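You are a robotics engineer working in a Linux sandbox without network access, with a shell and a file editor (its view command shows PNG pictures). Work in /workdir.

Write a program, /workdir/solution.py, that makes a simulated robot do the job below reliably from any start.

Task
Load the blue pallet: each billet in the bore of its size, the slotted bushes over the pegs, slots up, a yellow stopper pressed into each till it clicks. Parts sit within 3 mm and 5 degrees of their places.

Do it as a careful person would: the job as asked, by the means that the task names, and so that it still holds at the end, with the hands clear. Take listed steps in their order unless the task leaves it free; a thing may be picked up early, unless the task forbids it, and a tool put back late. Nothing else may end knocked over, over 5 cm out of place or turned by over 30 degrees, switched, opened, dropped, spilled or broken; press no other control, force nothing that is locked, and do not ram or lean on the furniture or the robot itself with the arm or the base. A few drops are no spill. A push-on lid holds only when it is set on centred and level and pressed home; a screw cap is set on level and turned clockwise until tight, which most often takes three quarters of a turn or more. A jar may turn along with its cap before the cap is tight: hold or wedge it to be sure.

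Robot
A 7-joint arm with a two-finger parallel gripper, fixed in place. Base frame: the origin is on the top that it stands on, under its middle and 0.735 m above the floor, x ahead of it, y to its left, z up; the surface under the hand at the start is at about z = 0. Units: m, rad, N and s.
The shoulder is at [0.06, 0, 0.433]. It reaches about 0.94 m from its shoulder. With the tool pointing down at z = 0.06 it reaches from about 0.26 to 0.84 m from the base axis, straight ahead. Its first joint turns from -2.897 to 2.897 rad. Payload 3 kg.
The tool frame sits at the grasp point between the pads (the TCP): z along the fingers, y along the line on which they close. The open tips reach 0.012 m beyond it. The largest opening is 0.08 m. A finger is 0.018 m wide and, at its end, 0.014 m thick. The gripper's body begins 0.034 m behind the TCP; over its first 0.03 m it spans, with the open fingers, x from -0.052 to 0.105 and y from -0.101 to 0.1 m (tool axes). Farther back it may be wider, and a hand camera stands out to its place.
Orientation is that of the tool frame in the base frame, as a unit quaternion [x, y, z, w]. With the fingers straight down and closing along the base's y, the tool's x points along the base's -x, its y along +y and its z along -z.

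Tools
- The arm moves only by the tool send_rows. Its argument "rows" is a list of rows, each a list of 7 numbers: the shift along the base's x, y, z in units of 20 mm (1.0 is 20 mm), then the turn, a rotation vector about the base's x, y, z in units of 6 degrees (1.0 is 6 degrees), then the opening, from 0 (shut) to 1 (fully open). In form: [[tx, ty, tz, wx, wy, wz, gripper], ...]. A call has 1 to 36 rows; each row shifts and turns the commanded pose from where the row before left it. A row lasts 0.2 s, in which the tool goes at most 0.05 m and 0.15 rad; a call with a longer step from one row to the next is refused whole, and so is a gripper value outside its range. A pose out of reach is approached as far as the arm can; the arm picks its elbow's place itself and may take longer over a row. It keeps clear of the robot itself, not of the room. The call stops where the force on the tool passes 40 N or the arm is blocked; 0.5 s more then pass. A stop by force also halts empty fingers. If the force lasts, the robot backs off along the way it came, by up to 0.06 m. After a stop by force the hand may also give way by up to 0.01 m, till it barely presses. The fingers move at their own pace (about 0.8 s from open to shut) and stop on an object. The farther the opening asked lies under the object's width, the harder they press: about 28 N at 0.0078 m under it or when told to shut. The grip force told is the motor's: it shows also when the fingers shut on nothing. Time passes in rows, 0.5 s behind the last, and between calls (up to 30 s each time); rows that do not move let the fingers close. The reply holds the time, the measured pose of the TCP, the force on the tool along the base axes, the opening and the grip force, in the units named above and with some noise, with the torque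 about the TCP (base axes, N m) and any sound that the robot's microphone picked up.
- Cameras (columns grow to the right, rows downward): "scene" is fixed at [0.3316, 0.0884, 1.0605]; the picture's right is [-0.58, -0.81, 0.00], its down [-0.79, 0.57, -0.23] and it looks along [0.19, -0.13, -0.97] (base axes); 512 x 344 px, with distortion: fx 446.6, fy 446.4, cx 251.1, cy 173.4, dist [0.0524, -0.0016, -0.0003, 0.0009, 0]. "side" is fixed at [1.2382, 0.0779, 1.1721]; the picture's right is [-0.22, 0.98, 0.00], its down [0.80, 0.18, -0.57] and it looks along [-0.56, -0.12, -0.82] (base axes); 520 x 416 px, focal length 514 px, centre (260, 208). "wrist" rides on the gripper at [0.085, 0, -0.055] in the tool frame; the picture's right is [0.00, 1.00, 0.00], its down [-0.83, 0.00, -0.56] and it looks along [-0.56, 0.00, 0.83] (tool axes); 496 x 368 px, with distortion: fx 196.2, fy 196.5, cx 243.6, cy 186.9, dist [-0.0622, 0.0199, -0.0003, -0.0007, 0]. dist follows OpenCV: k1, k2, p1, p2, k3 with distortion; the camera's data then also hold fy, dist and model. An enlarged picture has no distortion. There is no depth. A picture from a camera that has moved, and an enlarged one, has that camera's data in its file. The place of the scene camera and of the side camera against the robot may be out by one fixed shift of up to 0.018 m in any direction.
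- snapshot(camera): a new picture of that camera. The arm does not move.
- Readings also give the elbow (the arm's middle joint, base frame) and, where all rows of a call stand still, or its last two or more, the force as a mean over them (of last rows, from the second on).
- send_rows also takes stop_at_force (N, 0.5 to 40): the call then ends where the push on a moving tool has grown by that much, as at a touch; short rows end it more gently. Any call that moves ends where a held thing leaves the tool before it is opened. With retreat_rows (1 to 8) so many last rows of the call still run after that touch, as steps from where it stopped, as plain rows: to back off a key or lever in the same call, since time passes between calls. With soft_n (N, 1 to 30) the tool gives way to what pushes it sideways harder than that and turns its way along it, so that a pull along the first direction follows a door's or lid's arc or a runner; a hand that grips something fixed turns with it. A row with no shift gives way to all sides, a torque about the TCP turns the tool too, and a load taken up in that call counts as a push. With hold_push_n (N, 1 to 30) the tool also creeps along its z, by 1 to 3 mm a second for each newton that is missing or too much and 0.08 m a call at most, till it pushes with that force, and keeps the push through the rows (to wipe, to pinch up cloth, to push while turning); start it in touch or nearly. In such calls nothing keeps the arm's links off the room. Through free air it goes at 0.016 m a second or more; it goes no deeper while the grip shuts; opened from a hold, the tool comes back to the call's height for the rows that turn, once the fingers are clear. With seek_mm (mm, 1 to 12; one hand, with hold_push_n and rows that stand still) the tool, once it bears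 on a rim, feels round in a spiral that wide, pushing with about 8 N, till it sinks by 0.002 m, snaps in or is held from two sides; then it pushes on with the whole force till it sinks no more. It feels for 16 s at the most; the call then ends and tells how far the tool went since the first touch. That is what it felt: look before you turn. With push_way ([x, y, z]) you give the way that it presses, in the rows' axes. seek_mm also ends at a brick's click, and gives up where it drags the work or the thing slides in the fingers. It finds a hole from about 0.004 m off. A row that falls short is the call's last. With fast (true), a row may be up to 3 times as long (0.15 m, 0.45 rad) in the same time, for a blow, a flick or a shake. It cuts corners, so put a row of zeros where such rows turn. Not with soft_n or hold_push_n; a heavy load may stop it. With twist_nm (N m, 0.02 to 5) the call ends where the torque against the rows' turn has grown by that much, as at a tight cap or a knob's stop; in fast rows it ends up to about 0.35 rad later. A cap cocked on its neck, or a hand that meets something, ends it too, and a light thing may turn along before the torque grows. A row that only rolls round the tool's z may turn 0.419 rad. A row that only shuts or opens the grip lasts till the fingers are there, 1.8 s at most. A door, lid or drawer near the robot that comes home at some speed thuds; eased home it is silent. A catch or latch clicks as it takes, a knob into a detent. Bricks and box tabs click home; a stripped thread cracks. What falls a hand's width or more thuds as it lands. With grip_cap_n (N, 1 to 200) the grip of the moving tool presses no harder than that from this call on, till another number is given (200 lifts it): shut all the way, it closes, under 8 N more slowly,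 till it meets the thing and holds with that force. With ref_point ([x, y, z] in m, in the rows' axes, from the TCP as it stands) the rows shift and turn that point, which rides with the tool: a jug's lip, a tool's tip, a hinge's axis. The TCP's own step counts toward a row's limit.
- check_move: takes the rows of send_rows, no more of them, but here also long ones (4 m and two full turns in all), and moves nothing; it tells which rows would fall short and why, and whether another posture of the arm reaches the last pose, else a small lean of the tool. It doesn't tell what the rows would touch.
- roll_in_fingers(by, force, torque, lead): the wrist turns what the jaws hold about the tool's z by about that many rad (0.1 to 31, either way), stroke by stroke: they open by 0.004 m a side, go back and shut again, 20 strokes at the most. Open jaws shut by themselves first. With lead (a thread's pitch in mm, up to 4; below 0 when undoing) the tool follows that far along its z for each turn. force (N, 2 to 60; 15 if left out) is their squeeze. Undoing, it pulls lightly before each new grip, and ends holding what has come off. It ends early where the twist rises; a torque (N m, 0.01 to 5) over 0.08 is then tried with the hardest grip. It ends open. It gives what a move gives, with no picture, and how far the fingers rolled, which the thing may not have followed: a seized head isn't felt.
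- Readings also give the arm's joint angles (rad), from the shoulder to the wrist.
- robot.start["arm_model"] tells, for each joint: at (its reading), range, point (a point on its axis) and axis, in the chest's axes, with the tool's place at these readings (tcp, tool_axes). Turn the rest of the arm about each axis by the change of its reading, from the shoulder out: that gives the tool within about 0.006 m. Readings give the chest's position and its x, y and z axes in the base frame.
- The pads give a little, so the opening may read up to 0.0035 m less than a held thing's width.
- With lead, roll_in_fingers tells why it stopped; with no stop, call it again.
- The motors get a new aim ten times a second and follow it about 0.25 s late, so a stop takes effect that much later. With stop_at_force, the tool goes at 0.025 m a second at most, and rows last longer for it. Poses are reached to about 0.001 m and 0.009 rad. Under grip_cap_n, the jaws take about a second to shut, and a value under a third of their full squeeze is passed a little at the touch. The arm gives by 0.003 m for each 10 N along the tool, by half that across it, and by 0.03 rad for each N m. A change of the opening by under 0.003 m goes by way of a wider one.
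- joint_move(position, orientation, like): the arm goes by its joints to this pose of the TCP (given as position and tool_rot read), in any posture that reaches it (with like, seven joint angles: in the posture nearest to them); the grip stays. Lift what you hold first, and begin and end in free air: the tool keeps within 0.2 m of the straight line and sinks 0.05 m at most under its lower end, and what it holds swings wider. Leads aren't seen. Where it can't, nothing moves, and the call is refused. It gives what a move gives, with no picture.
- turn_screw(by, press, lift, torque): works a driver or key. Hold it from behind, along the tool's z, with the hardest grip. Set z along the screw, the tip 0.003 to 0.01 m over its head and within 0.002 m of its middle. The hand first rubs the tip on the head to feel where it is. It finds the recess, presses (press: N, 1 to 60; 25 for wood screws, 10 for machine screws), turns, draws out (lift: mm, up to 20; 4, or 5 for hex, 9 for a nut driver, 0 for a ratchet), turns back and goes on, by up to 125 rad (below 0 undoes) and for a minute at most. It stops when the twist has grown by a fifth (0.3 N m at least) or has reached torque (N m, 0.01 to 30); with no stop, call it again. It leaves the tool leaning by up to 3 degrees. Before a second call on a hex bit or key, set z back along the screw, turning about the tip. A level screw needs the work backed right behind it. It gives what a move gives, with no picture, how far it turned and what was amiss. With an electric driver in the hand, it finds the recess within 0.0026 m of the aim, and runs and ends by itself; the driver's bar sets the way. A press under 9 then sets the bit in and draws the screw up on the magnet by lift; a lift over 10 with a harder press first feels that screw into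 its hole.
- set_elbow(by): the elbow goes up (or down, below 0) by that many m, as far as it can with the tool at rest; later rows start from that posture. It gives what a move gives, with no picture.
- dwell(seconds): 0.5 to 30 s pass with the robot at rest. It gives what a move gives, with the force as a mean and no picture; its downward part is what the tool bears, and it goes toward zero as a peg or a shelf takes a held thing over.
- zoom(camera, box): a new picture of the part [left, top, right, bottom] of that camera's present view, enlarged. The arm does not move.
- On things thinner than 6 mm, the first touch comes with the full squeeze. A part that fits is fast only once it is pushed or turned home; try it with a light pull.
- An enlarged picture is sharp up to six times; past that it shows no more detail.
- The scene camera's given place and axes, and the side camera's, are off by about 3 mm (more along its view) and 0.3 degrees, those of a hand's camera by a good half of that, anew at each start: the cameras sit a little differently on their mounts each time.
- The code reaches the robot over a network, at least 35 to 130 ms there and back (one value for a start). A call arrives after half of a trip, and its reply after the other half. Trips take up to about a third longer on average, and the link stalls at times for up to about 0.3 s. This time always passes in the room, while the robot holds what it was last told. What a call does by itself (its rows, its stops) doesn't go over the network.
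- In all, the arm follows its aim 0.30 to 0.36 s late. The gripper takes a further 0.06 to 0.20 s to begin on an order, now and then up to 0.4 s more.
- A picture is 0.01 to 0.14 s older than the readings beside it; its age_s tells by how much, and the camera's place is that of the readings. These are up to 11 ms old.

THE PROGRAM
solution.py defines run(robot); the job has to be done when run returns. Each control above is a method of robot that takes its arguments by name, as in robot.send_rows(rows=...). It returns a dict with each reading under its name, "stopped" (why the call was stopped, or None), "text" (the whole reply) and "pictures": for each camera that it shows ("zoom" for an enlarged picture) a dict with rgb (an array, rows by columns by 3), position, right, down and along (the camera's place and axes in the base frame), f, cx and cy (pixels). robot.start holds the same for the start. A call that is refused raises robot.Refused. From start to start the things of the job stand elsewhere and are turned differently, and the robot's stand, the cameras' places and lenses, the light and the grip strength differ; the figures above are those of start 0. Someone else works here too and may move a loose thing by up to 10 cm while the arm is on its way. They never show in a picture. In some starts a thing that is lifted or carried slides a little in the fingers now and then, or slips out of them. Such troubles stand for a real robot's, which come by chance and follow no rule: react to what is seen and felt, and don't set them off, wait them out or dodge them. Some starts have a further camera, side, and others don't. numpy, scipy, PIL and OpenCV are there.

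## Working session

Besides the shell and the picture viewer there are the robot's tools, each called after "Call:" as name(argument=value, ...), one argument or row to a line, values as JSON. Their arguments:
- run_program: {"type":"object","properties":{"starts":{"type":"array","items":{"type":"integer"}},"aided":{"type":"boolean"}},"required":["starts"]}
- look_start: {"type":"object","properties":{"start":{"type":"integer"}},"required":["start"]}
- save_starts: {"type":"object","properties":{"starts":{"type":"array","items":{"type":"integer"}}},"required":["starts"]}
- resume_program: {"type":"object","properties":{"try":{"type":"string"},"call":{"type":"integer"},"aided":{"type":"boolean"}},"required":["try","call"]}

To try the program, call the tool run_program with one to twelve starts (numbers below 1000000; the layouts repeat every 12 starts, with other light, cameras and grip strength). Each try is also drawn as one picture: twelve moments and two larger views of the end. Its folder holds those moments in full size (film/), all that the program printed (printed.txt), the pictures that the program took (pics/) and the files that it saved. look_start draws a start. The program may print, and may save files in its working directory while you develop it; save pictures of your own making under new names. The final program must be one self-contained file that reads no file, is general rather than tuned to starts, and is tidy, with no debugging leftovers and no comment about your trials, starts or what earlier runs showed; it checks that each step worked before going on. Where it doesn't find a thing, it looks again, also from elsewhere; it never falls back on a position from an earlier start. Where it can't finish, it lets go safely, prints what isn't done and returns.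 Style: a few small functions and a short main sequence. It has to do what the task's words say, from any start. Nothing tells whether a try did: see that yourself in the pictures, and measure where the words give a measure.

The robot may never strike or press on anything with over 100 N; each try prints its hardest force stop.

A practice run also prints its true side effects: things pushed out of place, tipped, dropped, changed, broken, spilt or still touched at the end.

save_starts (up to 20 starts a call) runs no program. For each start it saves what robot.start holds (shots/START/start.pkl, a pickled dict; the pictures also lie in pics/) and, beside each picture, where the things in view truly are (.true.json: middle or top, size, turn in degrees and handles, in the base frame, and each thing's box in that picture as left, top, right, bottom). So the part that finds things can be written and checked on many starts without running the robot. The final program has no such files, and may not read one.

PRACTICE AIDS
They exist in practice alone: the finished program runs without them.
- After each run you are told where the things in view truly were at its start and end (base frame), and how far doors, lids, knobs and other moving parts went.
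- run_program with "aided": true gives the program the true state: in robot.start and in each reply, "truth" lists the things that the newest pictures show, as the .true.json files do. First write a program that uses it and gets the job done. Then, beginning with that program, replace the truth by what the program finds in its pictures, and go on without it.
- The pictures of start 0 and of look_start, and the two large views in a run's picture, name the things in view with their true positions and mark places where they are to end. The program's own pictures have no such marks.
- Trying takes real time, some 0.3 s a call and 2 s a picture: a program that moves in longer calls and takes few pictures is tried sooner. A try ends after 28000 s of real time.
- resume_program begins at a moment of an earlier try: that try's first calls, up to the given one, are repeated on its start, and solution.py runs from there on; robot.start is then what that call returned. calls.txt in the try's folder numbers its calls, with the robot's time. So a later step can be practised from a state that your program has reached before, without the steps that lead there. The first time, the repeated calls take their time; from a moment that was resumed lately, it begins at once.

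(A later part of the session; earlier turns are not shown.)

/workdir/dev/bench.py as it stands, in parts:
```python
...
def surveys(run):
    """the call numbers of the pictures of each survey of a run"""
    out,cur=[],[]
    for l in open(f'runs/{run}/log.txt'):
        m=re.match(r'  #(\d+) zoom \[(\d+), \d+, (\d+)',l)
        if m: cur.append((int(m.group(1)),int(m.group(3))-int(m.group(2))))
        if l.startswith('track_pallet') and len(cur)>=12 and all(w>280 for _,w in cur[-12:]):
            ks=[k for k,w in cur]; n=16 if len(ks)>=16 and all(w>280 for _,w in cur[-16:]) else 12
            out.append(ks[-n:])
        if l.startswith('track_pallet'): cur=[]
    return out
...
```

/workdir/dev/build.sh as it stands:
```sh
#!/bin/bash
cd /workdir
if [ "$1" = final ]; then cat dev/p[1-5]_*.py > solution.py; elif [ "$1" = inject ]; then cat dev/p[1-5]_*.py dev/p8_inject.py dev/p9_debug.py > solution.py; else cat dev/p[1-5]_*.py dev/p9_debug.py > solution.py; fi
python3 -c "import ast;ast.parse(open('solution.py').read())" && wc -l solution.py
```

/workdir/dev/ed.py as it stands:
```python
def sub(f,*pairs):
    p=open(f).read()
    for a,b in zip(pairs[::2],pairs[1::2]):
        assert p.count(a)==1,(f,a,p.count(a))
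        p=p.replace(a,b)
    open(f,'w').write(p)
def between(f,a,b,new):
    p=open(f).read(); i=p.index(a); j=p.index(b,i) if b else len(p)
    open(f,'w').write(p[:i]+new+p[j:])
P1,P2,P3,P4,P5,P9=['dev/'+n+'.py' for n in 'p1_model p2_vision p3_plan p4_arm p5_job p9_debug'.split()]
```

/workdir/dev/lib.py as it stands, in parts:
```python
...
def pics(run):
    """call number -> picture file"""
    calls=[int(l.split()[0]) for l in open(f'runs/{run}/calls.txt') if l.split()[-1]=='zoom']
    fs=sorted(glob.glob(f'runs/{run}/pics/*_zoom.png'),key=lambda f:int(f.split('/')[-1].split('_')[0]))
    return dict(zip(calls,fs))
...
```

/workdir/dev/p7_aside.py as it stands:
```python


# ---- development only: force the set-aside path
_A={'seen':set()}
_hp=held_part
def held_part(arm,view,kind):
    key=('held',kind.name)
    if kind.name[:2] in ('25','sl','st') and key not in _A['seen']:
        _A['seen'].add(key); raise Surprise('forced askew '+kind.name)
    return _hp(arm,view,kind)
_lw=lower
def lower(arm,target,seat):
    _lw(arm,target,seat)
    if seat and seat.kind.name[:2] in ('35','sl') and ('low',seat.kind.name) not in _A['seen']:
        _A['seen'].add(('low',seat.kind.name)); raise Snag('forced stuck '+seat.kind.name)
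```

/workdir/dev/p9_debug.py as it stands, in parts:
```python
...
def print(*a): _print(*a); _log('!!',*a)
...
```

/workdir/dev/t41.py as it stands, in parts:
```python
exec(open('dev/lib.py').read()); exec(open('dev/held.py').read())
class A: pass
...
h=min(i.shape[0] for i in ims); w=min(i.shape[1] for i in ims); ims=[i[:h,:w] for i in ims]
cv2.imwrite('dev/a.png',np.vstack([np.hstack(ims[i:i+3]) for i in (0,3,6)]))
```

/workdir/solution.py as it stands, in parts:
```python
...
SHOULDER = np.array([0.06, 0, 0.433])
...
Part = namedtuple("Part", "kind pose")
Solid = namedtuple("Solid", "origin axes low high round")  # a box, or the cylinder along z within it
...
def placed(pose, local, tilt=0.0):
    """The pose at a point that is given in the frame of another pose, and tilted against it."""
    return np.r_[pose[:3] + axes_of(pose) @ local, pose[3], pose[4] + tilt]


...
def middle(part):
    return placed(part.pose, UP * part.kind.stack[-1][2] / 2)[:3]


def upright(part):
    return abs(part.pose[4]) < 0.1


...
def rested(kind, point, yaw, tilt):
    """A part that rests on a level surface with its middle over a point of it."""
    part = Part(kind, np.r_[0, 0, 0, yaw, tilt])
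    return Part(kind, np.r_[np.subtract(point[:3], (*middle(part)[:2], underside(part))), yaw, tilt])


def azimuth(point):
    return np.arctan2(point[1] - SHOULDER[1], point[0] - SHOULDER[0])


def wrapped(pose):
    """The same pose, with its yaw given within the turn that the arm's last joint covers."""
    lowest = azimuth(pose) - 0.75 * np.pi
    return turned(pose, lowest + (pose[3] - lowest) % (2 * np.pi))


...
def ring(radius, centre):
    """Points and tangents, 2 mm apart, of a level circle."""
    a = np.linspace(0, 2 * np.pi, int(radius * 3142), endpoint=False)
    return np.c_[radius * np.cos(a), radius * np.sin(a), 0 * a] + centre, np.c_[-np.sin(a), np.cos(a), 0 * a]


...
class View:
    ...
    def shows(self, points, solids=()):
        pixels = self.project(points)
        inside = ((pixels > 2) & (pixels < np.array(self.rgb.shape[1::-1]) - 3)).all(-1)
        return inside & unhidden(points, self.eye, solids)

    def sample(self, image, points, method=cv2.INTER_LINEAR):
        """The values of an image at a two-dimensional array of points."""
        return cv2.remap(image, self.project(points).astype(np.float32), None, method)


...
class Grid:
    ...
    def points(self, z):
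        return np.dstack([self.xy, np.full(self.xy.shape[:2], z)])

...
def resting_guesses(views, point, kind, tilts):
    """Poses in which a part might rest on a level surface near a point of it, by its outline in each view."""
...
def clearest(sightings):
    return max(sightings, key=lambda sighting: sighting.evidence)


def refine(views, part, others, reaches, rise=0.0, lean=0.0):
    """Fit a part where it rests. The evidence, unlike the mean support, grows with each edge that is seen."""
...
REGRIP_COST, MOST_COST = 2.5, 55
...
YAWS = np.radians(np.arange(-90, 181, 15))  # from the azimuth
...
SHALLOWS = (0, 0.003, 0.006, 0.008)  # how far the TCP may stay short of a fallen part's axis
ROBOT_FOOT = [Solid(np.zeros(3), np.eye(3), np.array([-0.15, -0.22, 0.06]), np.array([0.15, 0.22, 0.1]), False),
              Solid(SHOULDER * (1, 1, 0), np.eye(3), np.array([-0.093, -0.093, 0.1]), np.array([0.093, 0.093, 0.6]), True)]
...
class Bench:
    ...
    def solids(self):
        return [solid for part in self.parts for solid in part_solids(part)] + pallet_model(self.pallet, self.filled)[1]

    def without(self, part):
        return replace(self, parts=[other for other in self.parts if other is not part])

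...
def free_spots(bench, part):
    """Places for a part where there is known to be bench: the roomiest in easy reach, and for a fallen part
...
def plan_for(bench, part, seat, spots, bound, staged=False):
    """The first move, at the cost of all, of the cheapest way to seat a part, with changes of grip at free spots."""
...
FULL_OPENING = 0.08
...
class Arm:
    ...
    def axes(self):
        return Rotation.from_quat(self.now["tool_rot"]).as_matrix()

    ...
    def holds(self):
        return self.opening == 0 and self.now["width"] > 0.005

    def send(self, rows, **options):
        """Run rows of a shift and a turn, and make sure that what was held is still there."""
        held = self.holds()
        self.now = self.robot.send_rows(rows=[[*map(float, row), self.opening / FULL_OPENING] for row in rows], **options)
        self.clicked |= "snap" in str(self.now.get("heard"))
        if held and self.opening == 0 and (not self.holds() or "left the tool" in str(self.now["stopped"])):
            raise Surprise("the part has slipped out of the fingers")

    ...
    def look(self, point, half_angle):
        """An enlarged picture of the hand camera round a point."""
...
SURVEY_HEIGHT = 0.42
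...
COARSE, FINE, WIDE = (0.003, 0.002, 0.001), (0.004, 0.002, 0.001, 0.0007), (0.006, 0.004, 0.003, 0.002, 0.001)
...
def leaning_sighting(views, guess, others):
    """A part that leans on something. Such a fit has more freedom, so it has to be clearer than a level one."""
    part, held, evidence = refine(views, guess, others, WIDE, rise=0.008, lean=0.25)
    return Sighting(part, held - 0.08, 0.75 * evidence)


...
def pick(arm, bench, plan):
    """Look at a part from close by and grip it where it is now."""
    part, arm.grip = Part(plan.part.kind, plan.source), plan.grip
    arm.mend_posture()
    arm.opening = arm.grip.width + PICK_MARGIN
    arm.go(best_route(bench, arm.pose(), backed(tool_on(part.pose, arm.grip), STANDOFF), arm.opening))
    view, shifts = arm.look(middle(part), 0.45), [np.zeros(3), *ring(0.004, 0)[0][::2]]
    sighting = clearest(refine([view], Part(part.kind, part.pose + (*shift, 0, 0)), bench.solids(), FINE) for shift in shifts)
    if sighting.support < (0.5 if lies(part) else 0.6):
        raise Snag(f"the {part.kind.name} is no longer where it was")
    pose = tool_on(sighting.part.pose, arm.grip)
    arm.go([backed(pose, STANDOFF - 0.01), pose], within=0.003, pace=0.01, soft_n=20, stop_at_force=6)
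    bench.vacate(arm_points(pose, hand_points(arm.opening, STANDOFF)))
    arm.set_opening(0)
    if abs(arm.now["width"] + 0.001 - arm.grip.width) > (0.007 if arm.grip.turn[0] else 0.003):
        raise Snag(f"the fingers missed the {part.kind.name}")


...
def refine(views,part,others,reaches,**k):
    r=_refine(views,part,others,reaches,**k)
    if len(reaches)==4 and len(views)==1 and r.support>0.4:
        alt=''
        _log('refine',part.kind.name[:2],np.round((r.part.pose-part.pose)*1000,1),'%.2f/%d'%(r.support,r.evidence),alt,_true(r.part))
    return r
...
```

Call:
run_program(
  starts=[124,128],
)

```text
start 124: the program ran to its end; ended at 989 s after 524 calls; force stops 0; side effects: none; picture: runs/025_start124/film.png
truly, at the start (base frame, m): thirty five millimetre billet middle [0.907, -0.024, 0.025], turned -174.0 degrees; thirty millimetre billet middle [0.767, -0.194, 0.025], turned -174.0 degrees; twenty five millimetre billet middle [0.717, -0.125, 0.025], turned -92.0 degrees; twenty millimetre billet middle [0.618, 0.074, 0.025], turned -155.0 degrees; slotted bush middle [0.262, -0.12, 0.025], turned 5.0 degrees; slotted bush middle [0.343, -0.208, 0.025], turned -92.0 degrees; slotted bush middle [0.529, -0.196, 0.025], turned 179.0 degrees; slotted bush middle [0.523, -0.251, 0.025], turned 178.0 degrees; bush stopper middle [0.592, -0.184, 0.013], turned 37.0 degrees; bush stopper middle [0.748, 0.023, 0.013], turned 21.0 degrees; bush stopper middle [0.353, -0.076, 0.013], turned -98.0 degrees; bush stopper middle [0.248, -0.023, 0.013], turned -24.0 degrees; parts pallet middle [0.54, -0.025, 0.026], turned -180.0 degrees; pulse button middle [0.492, -0.355, 0.075], slid to -0.0 (shut 0.0, open 0.004); bore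 plug middle [0.4, -0.245, 0.018], turned 90.0 degrees; bore plug middle [0.435, -0.265, 0.018], turned 90.0 degrees
truly, at the end (base frame, m): thirty five millimetre billet middle [0.633, 0.006, 0.033], turned 129.0 degrees; thirty millimetre billet middle [0.571, 0.005, 0.033], turned -174.0 degrees; twenty five millimetre billet middle [0.509, 0.005, 0.033], turned -96.0 degrees; twenty millimetre billet middle [0.447, 0.005, 0.033], turned -161.0 degrees; slotted bush middle [0.571, -0.057, 0.053], turned 0.0 degrees; slotted bush middle [0.447, -0.058, 0.053], turned -67.0 degrees; slotted bush middle [0.509, -0.057, 0.053], turned 179.0 degrees; slotted bush middle [0.633, -0.058, 0.053], turned -156.0 degrees; bush stopper middle [0.509, -0.057, 0.082], turned 34.0 degrees; bush stopper middle [0.633, -0.058, 0.082], turned 6.0 degrees; bush stopper middle [0.447, -0.058, 0.082], turned -91.0 degrees; bush stopper middle [0.571, -0.057, 0.082], turned 21.0 degrees; parts pallet middle [0.54, -0.025, 0.026], turned -180.0 degrees; bore plug middle [0.435, -0.265, 0.018], turned 90.0 degrees; bore plug middle [0.4, -0.245, 0.018], turned 90.0 degrees; pulse button middle [0.492, -0.355, 0.075], slid to -0.0 (shut 0.0, open 0.004)
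truly, parts that move: pulse button slides from 0 (shut) to 4 (open) mm: -0 at the start, -0 to -0 on the way, -0 at the end; demagnetiser power switch turns from 0 (shut) to 60 (open) degrees: 0 at the start, 0 to 0 on the way, 0 at the end; comparator head slides from 0 (shut) to 42 (open) mm: 0.3 at the start, 0.3 to 0.3 on the way, 0.3 at the end; vice jaw slides from 0 (shut) to 36 (open) mm: 0 at the start, 0 to 0 on the way, 0 at the end; vice crank turns from 0 (shut) to 3240 (open) degrees: 0 at the start, 0 to 0 on the way, 0 at the end
Looking again: forced askew 25 mm billet
Looking again: forced stuck 35 mm billet
Looking again: forced askew slotted bush
Looking again: forced stuck slotted bush
Looking again: forced askew stopper
Looking again: the part has slipped out of the fingers
Looking again: the stopper sits askew in the fingers
The pallet is loaded.

start 128: the program ran to its end; ended at 1266 s after 654 calls; force stops 0; side effects: none; picture: runs/025_start128/film.png
truly, at the start (base frame, m): thirty five millimetre billet middle [0.68, 0.386, 0.025], turned 9.0 degrees; thirty millimetre billet middle [0.499, 0.509, 0.025], turned 9.0 degrees; twenty five millimetre billet middle [0.482, 0.219, 0.025], turned 33.0 degrees; twenty millimetre billet middle [0.412, 0.599, 0.025], turned 63.0 degrees; slotted bush middle [0.426, 0.529, 0.025], turned 85.0 degrees; slotted bush middle [0.162, 0.198, 0.025], turned -116.0 degrees; slotted bush middle [0.308, 0.149, 0.025], turned 101.0 degrees; slotted bush middle [0.167, 0.278, 0.025], turned -168.0 degrees; bush stopper middle [0.442, 0.279, 0.013], turned 22.0 degrees; bush stopper middle [0.508, 0.63, 0.013], turned -32.0 degrees; bush stopper middle [0.362, 0.244, 0.013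], turned 143.0 degrees; bush stopper middle [0.249, 0.167, 0.013], turned -65.0 degrees; pulse button middle [0.528, 0.097, 0.075], slid to -0.0 (shut 0.0, open 0.004); demagnetiser power switch middle [0.581, 0.044, 0.081], turned to 0.0 degrees (shut 0.0, open 60.0); comparator head middle [0.469, -0.115, 0.187], slid to 0.0003 (shut 0.0, open 0.042); bore plug middle [0.424, 0.12, 0.018], turned 135.0 degrees
truly, at the end (base frame, m): thirty five millimetre billet middle [0.373, 0.452, 0.033], turned -13.0 degrees; thirty millimetre billet middle [0.329, 0.407, 0.033], turned 16.0 degrees; twenty five millimetre billet middle [0.285, 0.363, 0.033], turned 33.0 degrees; twenty millimetre billet middle [0.242, 0.319, 0.033], turned 64.0 degrees; slotted bush middle [0.286, 0.275, 0.053], turned 50.0 degrees; slotted bush middle [0.374, 0.363, 0.053], turned -101.0 degrees; slotted bush middle [0.418, 0.407, 0.053], turned 3.0 degrees; slotted bush middle [0.33, 0.319, 0.053], turned -173.0 degrees; bush stopper middle [0.286, 0.275, 0.082], turned 18.0 degrees; bush stopper middle [0.33, 0.319, 0.082], turned -36.0 degrees; bush stopper middle [0.418, 0.407, 0.082], turned 106.0 degrees; bush stopper middle [0.374, 0.363, 0.082], turned -72.0 degrees; parts pallet middle [0.329, 0.364, 0.026], turned -135.0 degrees; bore plug middle [0.424, 0.12, 0.018], turned 135.0 degrees; bore plug middle [0.385, 0.11, 0.018], turned 135.0 degrees; pulse button middle [0.528, 0.097, 0.075], slid to -0.0 (shut 0.0, open 0.004)
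truly, parts that move: pulse button slides from 0 (shut) to 4 (open) mm: -0 at the start, -0 to -0 on the way, -0 at the end; demagnetiser power switch turns from 0 (shut) to 60 (open) degrees: 0 at the start, 0 to 0 on the way, 0 at the end; comparator head slides from 0 (shut) to 42 (open) mm: 0.3 at the start, 0.3 to 0.3 on the way, 0.3 at the end; vice jaw slides from 0 (shut) to 36 (open) mm: 0 at the start, 0 to 0 on the way, 0 at the end; vice crank turns from 0 (shut) to 3240 (open) degrees: 0 at the start, 0 to 0 on the way, 0 at the end
Looking again: forced askew 25 mm billet
Looking again: forced stuck 35 mm billet
Looking again: forced askew slotted bush
Looking again: forced stuck slotted bush
Looking again: the part has slipped out of the fingers
Looking again: the slotted bush is no longer where it was
Looking again: the part has slipped out of the fingers
Looking again: the part has slipped out of the fingers
Looking again: forced askew stopper
The pallet is loaded.
```

```bash
cd /workdir; grep -E "^!!|END|NO PLAN|STAGE" runs/025_start124/log.txt runs/025_start128/log.txt | cut -c13-190; n=$(grep -n "sits askew" runs/025_start124/log.txt | cut -d: -f1); sed -n "$((n-16)),$((n+5))p" runs/025_start124/log.txt | grep -v "^refine" | cut -c1-210
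```

```text
rt124/log.txt:!! Looking again: forced askew 25 mm billet
rt124/log.txt:!! Looking again: forced stuck 35 mm billet
rt124/log.txt:!! Looking again: forced askew slotted bush
rt124/log.txt:!! Looking again: forced stuck slotted bush
rt124/log.txt:!! Looking again: forced askew stopper
rt124/log.txt:!! Looking again: the part has slipped out of the fingers
rt124/log.txt:== stopper cost 4.09 [ 0.2487 -0.0232  0.0005 -0.1223  0.    ] grip [ 0.   0.  28.9] [ 0. 30.] [ 0.5423 -0.1989  0.0005  0.656   0.    ] STAGE (6.2s)
rt124/log.txt:== stopper cost 11.68 [ 0.6947 -0.1201  0.0087  2.5246  1.13  ] grip [-7.2 -0.  15.9] [135.  -64.7] [ 0.5529 -0.2028  0.0082 -3.4912  1.13  ] STAGE (12.6s)
rt124/log.txt:== stopper cost 6.19 [ 0.5529 -0.2028  0.0082 -0.3496 -1.13  ] grip [ 5.9  0.  20.4] [ 0. 48.] [ 0.3143 -0.1389  0.0001 -0.7619  0.    ] STAGE (9.2s)
rt124/log.txt:!! Looking again: the stopper sits askew in the fingers
rt124/log.txt:!! The pallet is loaded.
rt124/log.txt:END rss 483 cpu 199.669812148 limits [(-1, -1), (-1, -1), (-1, -1)]
rt128/log.txt:!! Looking again: forced askew 25 mm billet
rt128/log.txt:!! Looking again: forced stuck 35 mm billet
rt128/log.txt:!! Looking again: forced askew slotted bush
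rt128/log.txt:!! Looking again: forced stuck slotted bush
rt128/log.txt:!! Looking again: the part has slipped out of the fingers
rt128/log.txt:!! Looking again: the slotted bush is no longer where it was
rt128/log.txt:!! Looking again: the part has slipped out of the fingers
rt128/log.txt:== slotted bush cost 15.98 [0.3332 0.2064 0.0153 1.2074 1.5708] grip [-7.5 -2.7 25. ] [270.  -69.9] [ 0.5352  0.3593  0.0152 -1.5866  1.5708] STAGE (6.5s)
rt128/log.txt:== slotted bush cost 9.97 [ 0.5352  0.3593  0.0152  1.555  -1.5708] grip [ 7.6  0.  42.5] [ 0. 72.] [0.4268 0.5583 0.0002 2.5603 0.    ] STAGE (7.5s)
rt128/log.txt:!! Looking again: the part has slipped out of the fingers
rt128/log.txt:== slotted bush cost 19.47 [ 0.5182  0.3603  0.0154  8.223  -1.5708] grip [ 8.   0.  24.2] [ 0. 96.] [ 0.5395  0.3553  0.0154  1.5454 -1.5708] STAGE (8.2s)
rt128/log.txt:== slotted bush cost 15.13 [ 0.5395  0.3553  0.0154  1.5454 -1.5708] grip [ 2.9  0.  40.9] [ 0. 72.] [0.4268 0.5583 0.0004 2.5603 0.    ] STAGE (7.1s)
rt128/log.txt:!! Looking again: forced askew stopper
rt128/log.txt:!! The pallet is loaded.
rt128/log.txt:END rss 485 cpu 265.692776964 limits [(-1, -1), (-1, -1), (-1, -1)]
best_route ('z', [160, 160, 79], 'strain 0.89') (0.9s)
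  #461 t877 send 12 {} [0.5209, -0.1874, 0.0782] w 0.0414 F [0.0, 0.0, -0.6] J [-0.4, 0.7, 0.0, 2.4, 0.0, -0.3, -0.1]  
  #462 zoom [151, 128, 327, 259] rss 483
  #463 t880 send 9 {'soft_n': 20, 'stop_at_force': 6} [0.5356, -0.1972, 0.0225] w 0.0414 F [0.6, -0.4, 0.5] J [-0.3, 0.8, -0.0, 2.3, 0.2, -0.3, 0.0]  
  #464 t881 send 1 {} [0.536, -0.1971, 0.0234] w 0.0244 F [0.6, 0.5, 2.9] J [-0.3, 0.8, -0.0, 2.3, 0.2, -0.3, 0.0]  
best_route ('z', [45, 46, 46, 56, 56, 55, 53, 53, 53, 53, 53, 46, 46, 46, 45, 41], 'strain 0.90') (1.0s)
  #465 t888 send 24 {} [0.3186, -0.1431, 0.0403] w 0.0134 F [0.0, 0.1, -0.9] J [-0.5, 0.7, -0.0, 2.3, 0.2, 0.9, 0.0]  
  #466 zoom [126, 165, 361, 340] rss 483
best_route ('z', [61, 61, 61, 61, 61, 61, 61, 61], 'strain 0.62') (0.6s)
  #467 t895 send 11 {} [0.28, -0.0517, 0.0617] w 0.0133 F [-0.6, 0.0, -0.5] J [-0.6, 0.6, 0.1, 2.6, 0.5, 0.8, 0.0]  
!! Looking again: the stopper sits askew in the fingers
  #468 t898 send 14 {'stop_at_force': 5} [0.2814, -0.0517, 0.028] w 0.0133 F [0.1, 0.6, -0.1] J [-0.6, 0.7, 0.1, 2.6, 0.5, 0.7, -0.0]  STOP stopped in row 10: the force on the tool changed by as much as was ask
  #469 t899 send 1 {} [0.2814, -0.0526, 0.0282] w 0.0223 F [0.2, 0.4, 0.0] J [-0.6, 0.7, 0.1, 2.6, 0.5, 0.7, -0.0]  
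  #470 t901 send 5 {} [0.3059, -0.0895, 0.0678] w 0.0223 F [-0.5, -0.3, 0.2] J [-0.6, 0.6, 0.0, 2.5, 0.4, 0.9, 0.0]  
  #471 t903 send 5 {} [0.3053, -0.0901, 0.1599] w 0.0223 F [-0.1, 0.0, 0.7] J [-0.5, 0.3, 0.0, 2.6, 0.4, 1.1, 0.1]  
  #472 t904 send 6 {} [0.3053, -0.089, 0.3396] w 0.0223 F [0.4, -0.2, 0.0] J [-0.5, -0.2, -0.0, 2.6, 0.3, 1.6, 0.3]  
```

```bash
cd /workdir; for d in runs/02[45]_start*; do echo -n "$(basename $d):$(grep -c ' snap' $d/log.txt) "; done; echo; cat > dev/t42.py <<'EOF'
exec(open('dev/lib.py').read())
import re,os
ims=[]
for f in sorted(glob.glob('runs/0[12]*/log.txt')):
    run=f.split('/')[1]; L=open(f).read().split('\n'); lying=False; call=None
    for l in L:
        if l.startswith('== '):
            m=re.match(r'== slotted bush cost [\d.]+ \[(.*?)\] grip .*\[(.*?)\] STAGE',l)
            lying=bool(m) and abs(float(m.group(1).split()[4]))>0.3 and abs(float(m.group(2).split()[4]))<0.1
        m=re.match(r'  #(\d+) zoom',l)
        if m: call=int(m.group(1))
        if l.startswith('held_part') and lying:
            lying=False
            try: im=cv2.imread(pics(run)[call])
            except Exception as e: print(run,call,'none'); continue
            im=im[60:,90:-90].copy(); cv2.putText(im,f'{run} #{call}',(4,16),0,0.5,(0,0,255),1); ims.append(cv2.resize(im,(260,254)))
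print(len(ims))
while len(ims)%5: ims.append(0*ims[0])
cv2.imwrite('dev/a.png',np.vstack([np.hstack(ims[i:i+5]) for i in range(0,len(ims),5)]))
EOF
OMP_NUM_THREADS=1 timeout 300 python3 dev/t42.py
```

```text
024_start124:4 024_start125:4 024_start126:4 024_start127:4 024_start128:4 024_start129:4 024_start130:4 024_start131:4 024_start132:4 024_start133:4 024_start134:4 024_start135:4 025_start124:4 025_start128:4 
5
```

View /workdir/dev/a.png

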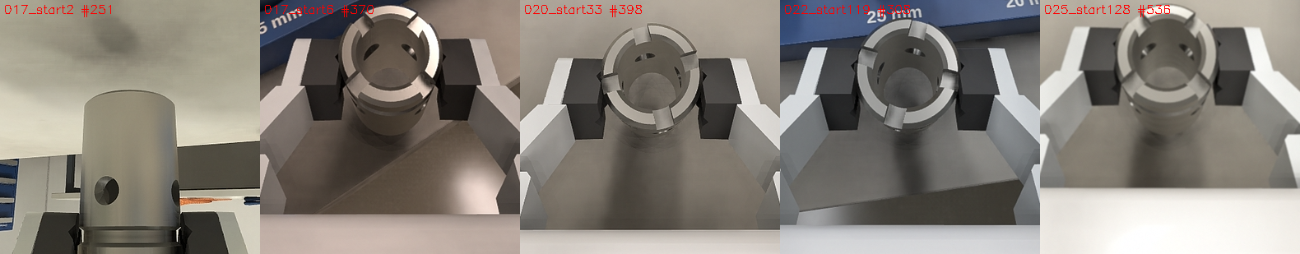

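```bash
cd /workdir; dev/build.sh final; awk 'length>120 {print FILENAME":"FNR": "$0}' dev/p[1-5]_*.py; python3 -m pyflakes solution.py 2>&1 | head; python3 - <<'EOF'
import ast,re
src=open('solution.py').read(); t=ast.parse(src)
names=[n.name for n in ast.walk(t) if isinstance(n,(ast.FunctionDef,ast.ClassDef))]
for n in t.body:
    if isinstance(n,ast.Assign): names+=[x.id for tg in n.targets for x in ast.walk(tg) if isinstance(x,ast.Name)]
    if isinstance(n,(ast.Import,ast.ImportFrom)): names+=[a.asname or a.name for a in n.names]
print('unused',[n for n in names if len(re.findall(r'\b'+n+r'\b',src))<2])
print(sorted([(n.end_lineno-n.lineno+1,n.name) for n in ast.walk(t) if isinstance(n,ast.FunctionDef)])[-6:])
EOF
grep -n "#" solution.py | grep -v "# -----" | cut -c1-170; grep -nE "open\(|pickle|truth|debug" solution.py
```

```text
1340 solution.py
dev/p2_vision.py:229:     """A stopper is yellow. The other parts are bright metal, with no label, paint or rust, and only a bush is hollow."""
dev/p2_vision.py:288:     under = [view.sample(area.astype(np.float32), points, cv2.INTER_NEAREST).astype(int) for view, area in zip(views, areas)]
dev/p2_vision.py:291:         covered = np.bincount(numbers[bare], minlength=len(share)) > 0.85 * np.bincount(numbers.flat, minlength=len(share))
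dev/p3_plan.py:15:               Solid(SHOULDER * (1, 1, 0), np.eye(3), np.array([-0.093, -0.093, 0.1]), np.array([0.093, 0.093, 0.6]), True)]
dev/p3_plan.py:154:         angles = [(azimuth(part.pose) + turn, either) for turn in YAWS for either in ((0,) if upright(part) else (np.pi, -np.pi))]
dev/p3_plan.py:257:             limit, rest = (best.cost if best else bound) - REGRIP_COST, rested(part.kind, spot, azimuth(spot) + turn, tilt)
dev/p3_plan.py:277:         best = plan_for(bench, part, seat, free_spots(bench.without(part), part), best.cost if best else MOST_COST) or best
dev/p3_plan.py:315:     poses = np.array([np.dstack([grid.points(z), np.full(grid.xy.shape, turn[3:])]) for z, turn in zip(heights, [*turns, goal])])
dev/p4_arm.py:38:         return wrapped(np.r_[self.now["position"], np.arctan2(-axes[0, 1], axes[1, 1]), np.arctan2(axes[2, 0], -axes[2, 2])])
dev/p4_arm.py:46:         self.now = self.robot.send_rows(rows=[[*map(float, row), self.opening / FULL_OPENING] for row in rows], **options)
dev/p5_job.py:14:     return [placed((*SHOULDER[:2], SURVEY_HEIGHT, heading, 0), (min(radius, np.sqrt(0.63 ** 2 - side ** 2)), side, 0), tilt)
dev/p5_job.py:120:         sightings += [leaning_sighting(views, guess, others) for guess in resting_guesses(views, point, kind, (0.5, 1.2))]
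dev/p5_job.py:137:         clear = [station for station, view in zip(stations, views[-len(stations):]) if view.shows(point, view.blinds + ROBOT_FOOT)]
dev/p5_job.py:186:     sighting = clearest(refine([view], Part(part.kind, part.pose + (*shift, 0, 0)), bench.solids(), FINE) for shift in shifts)
python3.13: No module named pyflakes
unused ['run']
[(18, 'carry_out'), (18, 'held_part'), (18, 'trace'), (20, 'best_route'), (20, 'find_pallet'), (20, 'pose_cost')]
23:# stack: coaxial cylinders, as (radius, bottom, top); rings: further round edges, as (radius, height);
24:# rests: the tilts in which the part can come to rest; tip: where the fingertips end on the upright part;
25:# holds: where a fallen part may be gripped; lean: the most that the hand may be tilted while it seats the part.
35:PLATE = np.array([0.13, 0.065, 0.028])  # half length, half width and height of the pallet
39:# place: where the foot ends, on the pallet; depth: how far the part sinks in on its way there.
45:CAMERA_PLACE = np.array([0.085, 0, -0.055])  # in the tool frame
46:SIGHT_LINE = np.array([-0.27, 0, 0.963])  # from the camera, just clear of the fingers
51:Solid = namedtuple("Solid", "origin axes low high round")  # a box, or the cylinder along z within it
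547:STANDOFF = 0.06  # the hand comes in along its own axis from this far
548:TRAVEL_HEIGHT = 0.16  # of the empty hand
549:CLEARANCE = 0.02  # under a carried part
550:PICK_MARGIN, DROP_MARGIN = 0.016, 0.009  # by how much the fingers stand wider than the part
552:REACH = 0.55  # of the map of the bench, from the pallet
553:YAWS = np.radians(np.arange(-90, 181, 15))  # from the azimuth
555:SHALLOWS = (0, 0.003, 0.006, 0.008)  # how far the TCP may stay short of a fallen part's axis
560:Grip = namedtuple("Grip", "place turn width")  # the tool in the frame of the part; turn is in yaw and tilt
562:Plan = namedtuple("Plan", "cost part grip source target seat")  # a part goes from pose to pose, maybe into a seat
570:    ground: list  # places where something was seen to stand on the bench
571:    filled: list = field(default_factory=list)  # seats
572:    parts: list = field(default_factory=list)  # the loose ones
573:    clutter: np.ndarray = None  # the heights of all other things
574:    fixtures: np.ndarray = None  # the same in the first survey
575:    first_views: list = None  # of that survey
576:    lost: np.ndarray = None  # where the hand was when something last went wrong
577:    snags: list = field(default_factory=list)  # poses of the tool that have given trouble
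877:    tops = [ndimage.maximum_filter(heights, size) for size in (1, 3, 5, 7)]  # the margin narrows at the ends
1009:SURVEY_LINE = ((0.24, 0.35), (0.38, 0.35), (0.52, 0.3), (0.62, 0.05))  # the camera's radius and tilt
1010:SURVEY_SIDES = ((-0.3, -0.1, 0.1, 0.3), (0.2, 0, -0.2))  # the second only if a part is missed
1011:# How far edges are sought, round by round.
1223:    if best.support < 0.7:  # seen along its axis, a part fits many tilts, so a swing has to be clear
```

```bash
cd /workdir; mkdir -p dev/old5; cp dev/p[1-9]_*.py dev/old5/; mv dev/p7_aside.py dev/aside_inject.py; python3 - <<'EOF'
exec(open('dev/ed.py').read())
sub(P2,
'''    """A stopper is yellow. The other parts are bright metal, with no label, paint or rust, and only a bush is hollow."""''',
'''    """A stopper is yellow. The other parts are bare metal, with no label, paint or rust; only a bush is hollow."""''',
'''    under = [view.sample(area.astype(np.float32), points, cv2.INTER_NEAREST).astype(int) for view, area in zip(views, areas)]
''','''    under = [view.sample(area.astype(np.float32), points, cv2.INTER_NEAREST).astype(int)
             for view, area in zip(views, areas)]
''',
'''        covered = np.bincount(numbers[bare], minlength=len(share)) > 0.85 * np.bincount(numbers.flat, minlength=len(share))
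''','''        sizes = np.bincount(numbers.flat, minlength=len(share))
        covered = np.bincount(numbers[bare], minlength=len(share)) > 0.85 * sizes
''')
sub(P3,
'''              Solid(SHOULDER * (1, 1, 0), np.eye(3), np.array([-0.093, -0.093, 0.1]), np.array([0.093, 0.093, 0.6]), True)]
''','''              Solid(SHOULDER * (1, 1, 0), np.eye(3), np.r_[-0.093, -0.093, 0.1], np.r_[0.093, 0.093, 0.6], True)]
''',
'''np.array([-0.15, -0.22, 0.06]), np.array([0.15, 0.22, 0.1]), False),''','''np.r_[-0.15, -0.22, 0.06], np.r_[0.15, 0.22, 0.1], False),''',
'''        angles = [(azimuth(part.pose) + turn, either) for turn in YAWS for either in ((0,) if upright(part) else (np.pi, -np.pi))]
''','''        angles = product(azimuth(part.pose) + YAWS, (0,) if upright(part) else (np.pi, -np.pi))
''',
'''            limit, rest = (best.cost if best else bound) - REGRIP_COST, rested(part.kind, spot, azimuth(spot) + turn, tilt)
''','''            limit = (best.cost if best else bound) - REGRIP_COST
            rest = rested(part.kind, spot, azimuth(spot) + turn, tilt)
''',
'''        best = plan_for(bench, part, seat, free_spots(bench.without(part), part), best.cost if best else MOST_COST) or best
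''','''        spots = free_spots(bench.without(part), part)
        best = plan_for(bench, part, seat, spots, best.cost if best else MOST_COST) or best
''',
'''    poses = np.array([np.dstack([grid.points(z), np.full(grid.xy.shape, turn[3:])]) for z, turn in zip(heights, [*turns, goal])])
''','''    poses = np.array([np.dstack([grid.points(z), np.full(grid.xy.shape, turn[3:])])
                      for z, turn in zip(heights, [*turns, goal])])
''')
sub(P4,
'''        return wrapped(np.r_[self.now["position"], np.arctan2(-axes[0, 1], axes[1, 1]), np.arctan2(axes[2, 0], -axes[2, 2])])
''','''        yaw, tilt = np.arctan2(-axes[0, 1], axes[1, 1]), np.arctan2(axes[2, 0], -axes[2, 2])
        return wrapped(np.r_[self.now["position"], yaw, tilt])
''',
'''        held = self.holds()
        self.now = self.robot.send_rows(rows=[[*map(float, row), self.opening / FULL_OPENING] for row in rows], **options)
''','''        held, rows = self.holds(), [[*map(float, row), self.opening / FULL_OPENING] for row in rows]
        self.now = self.robot.send_rows(rows=rows, **options)
''')
sub(P5,
'''    return [placed((*SHOULDER[:2], SURVEY_HEIGHT, heading, 0), (min(radius, np.sqrt(0.63 ** 2 - side ** 2)), side, 0), tilt)
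''','''    centre = (*SHOULDER[:2], SURVEY_HEIGHT, heading, 0)
    return [placed(centre, (min(radius, np.sqrt(0.63 ** 2 - side ** 2)), side, 0), tilt)
''',
'''        sightings += [leaning_sighting(views, guess, others) for guess in resting_guesses(views, point, kind, (0.5, 1.2))]
''','''        sightings += [leaning_sighting(views, guess, others)
                      for guess in resting_guesses(views, point, kind, (0.5, 1.2))]
''',
'''        clear = [station for station, view in zip(stations, views[-len(stations):]) if view.shows(point, view.blinds + ROBOT_FOOT)]
''','''        clear = [station for station, view in zip(stations, views[-len(stations):])
                 if view.shows(point, view.blinds + ROBOT_FOOT)]
''',
'''    view, shifts = arm.look(middle(part), 0.45), [np.zeros(3), *ring(0.004, 0)[0][::2]]
    sighting = clearest(refine([view], Part(part.kind, part.pose + (*shift, 0, 0)), bench.solids(), FINE) for shift in shifts)
''','''    view = arm.look(middle(part), 0.45)
    guesses = [Part(part.kind, part.pose + (*shift, 0, 0)) for shift in (np.zeros(3), *ring(0.004, 0)[0][::2])]
    sighting = clearest(refine([view], guess, bench.solids(), FINE) for guess in guesses)
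''')
EOF
dev/build.sh final; awk 'length>120' solution.py | wc -l; OMP_NUM_THREADS=1 timeout 500 python3 dev/t13.py 2>&1 | tail -14 | cut -c1-200
```

```text
1350 solution.py
0
layout 6 8s wrong []
 30 4.2/0 str 0.70 100 100 100 82 47 36 20 20 20 20 20 20 40 52 52 52 52 52 52 52 52 52 52
 sl 1.1/29 str 0.91 59 59 59 59 59 82 82 82 82 82 82 82 82 75 75
 sl 5.0/50S str 0.80 60 60 60 60 54 54 54 54 54 45 45 45 45 45 45 45 45 45 45 45 20
 st 4.5/36S str 0.79 19 63 63 63 63 63 63 63 63 63 63 63 63 54 47 47 47 47 34 25 19 27 27 27 19 19 19 19 19
layout 7 9s wrong []
layout 8 8s wrong []
 35 8.2/20 str 0.73 40 40 40 20 20 20 20 20 20 20 20 20 40 52 52 52 52 52 52 52 52
layout 9 8s wrong []
 st 2.1/20 str 0.91 19 19 19 19 19 19 19 19 35 42 43 52 102 102 102 102 102
layout 10 8s wrong []
 sl 6.9/58S str 0.85 49 49 49 49 48 49 51 51 51 51 51 51 51 51 51 51 51 51 51 39 39 49 49 49 49 49 49 36 19 19
 st 4.4/36S str 0.89 63 63 63 63 63 76 76 76 76 76 69 69 63 63 63 63 63 63 63 63 63 50 47 47 47 43 30 21 20
layout 11 9s wrong []
```

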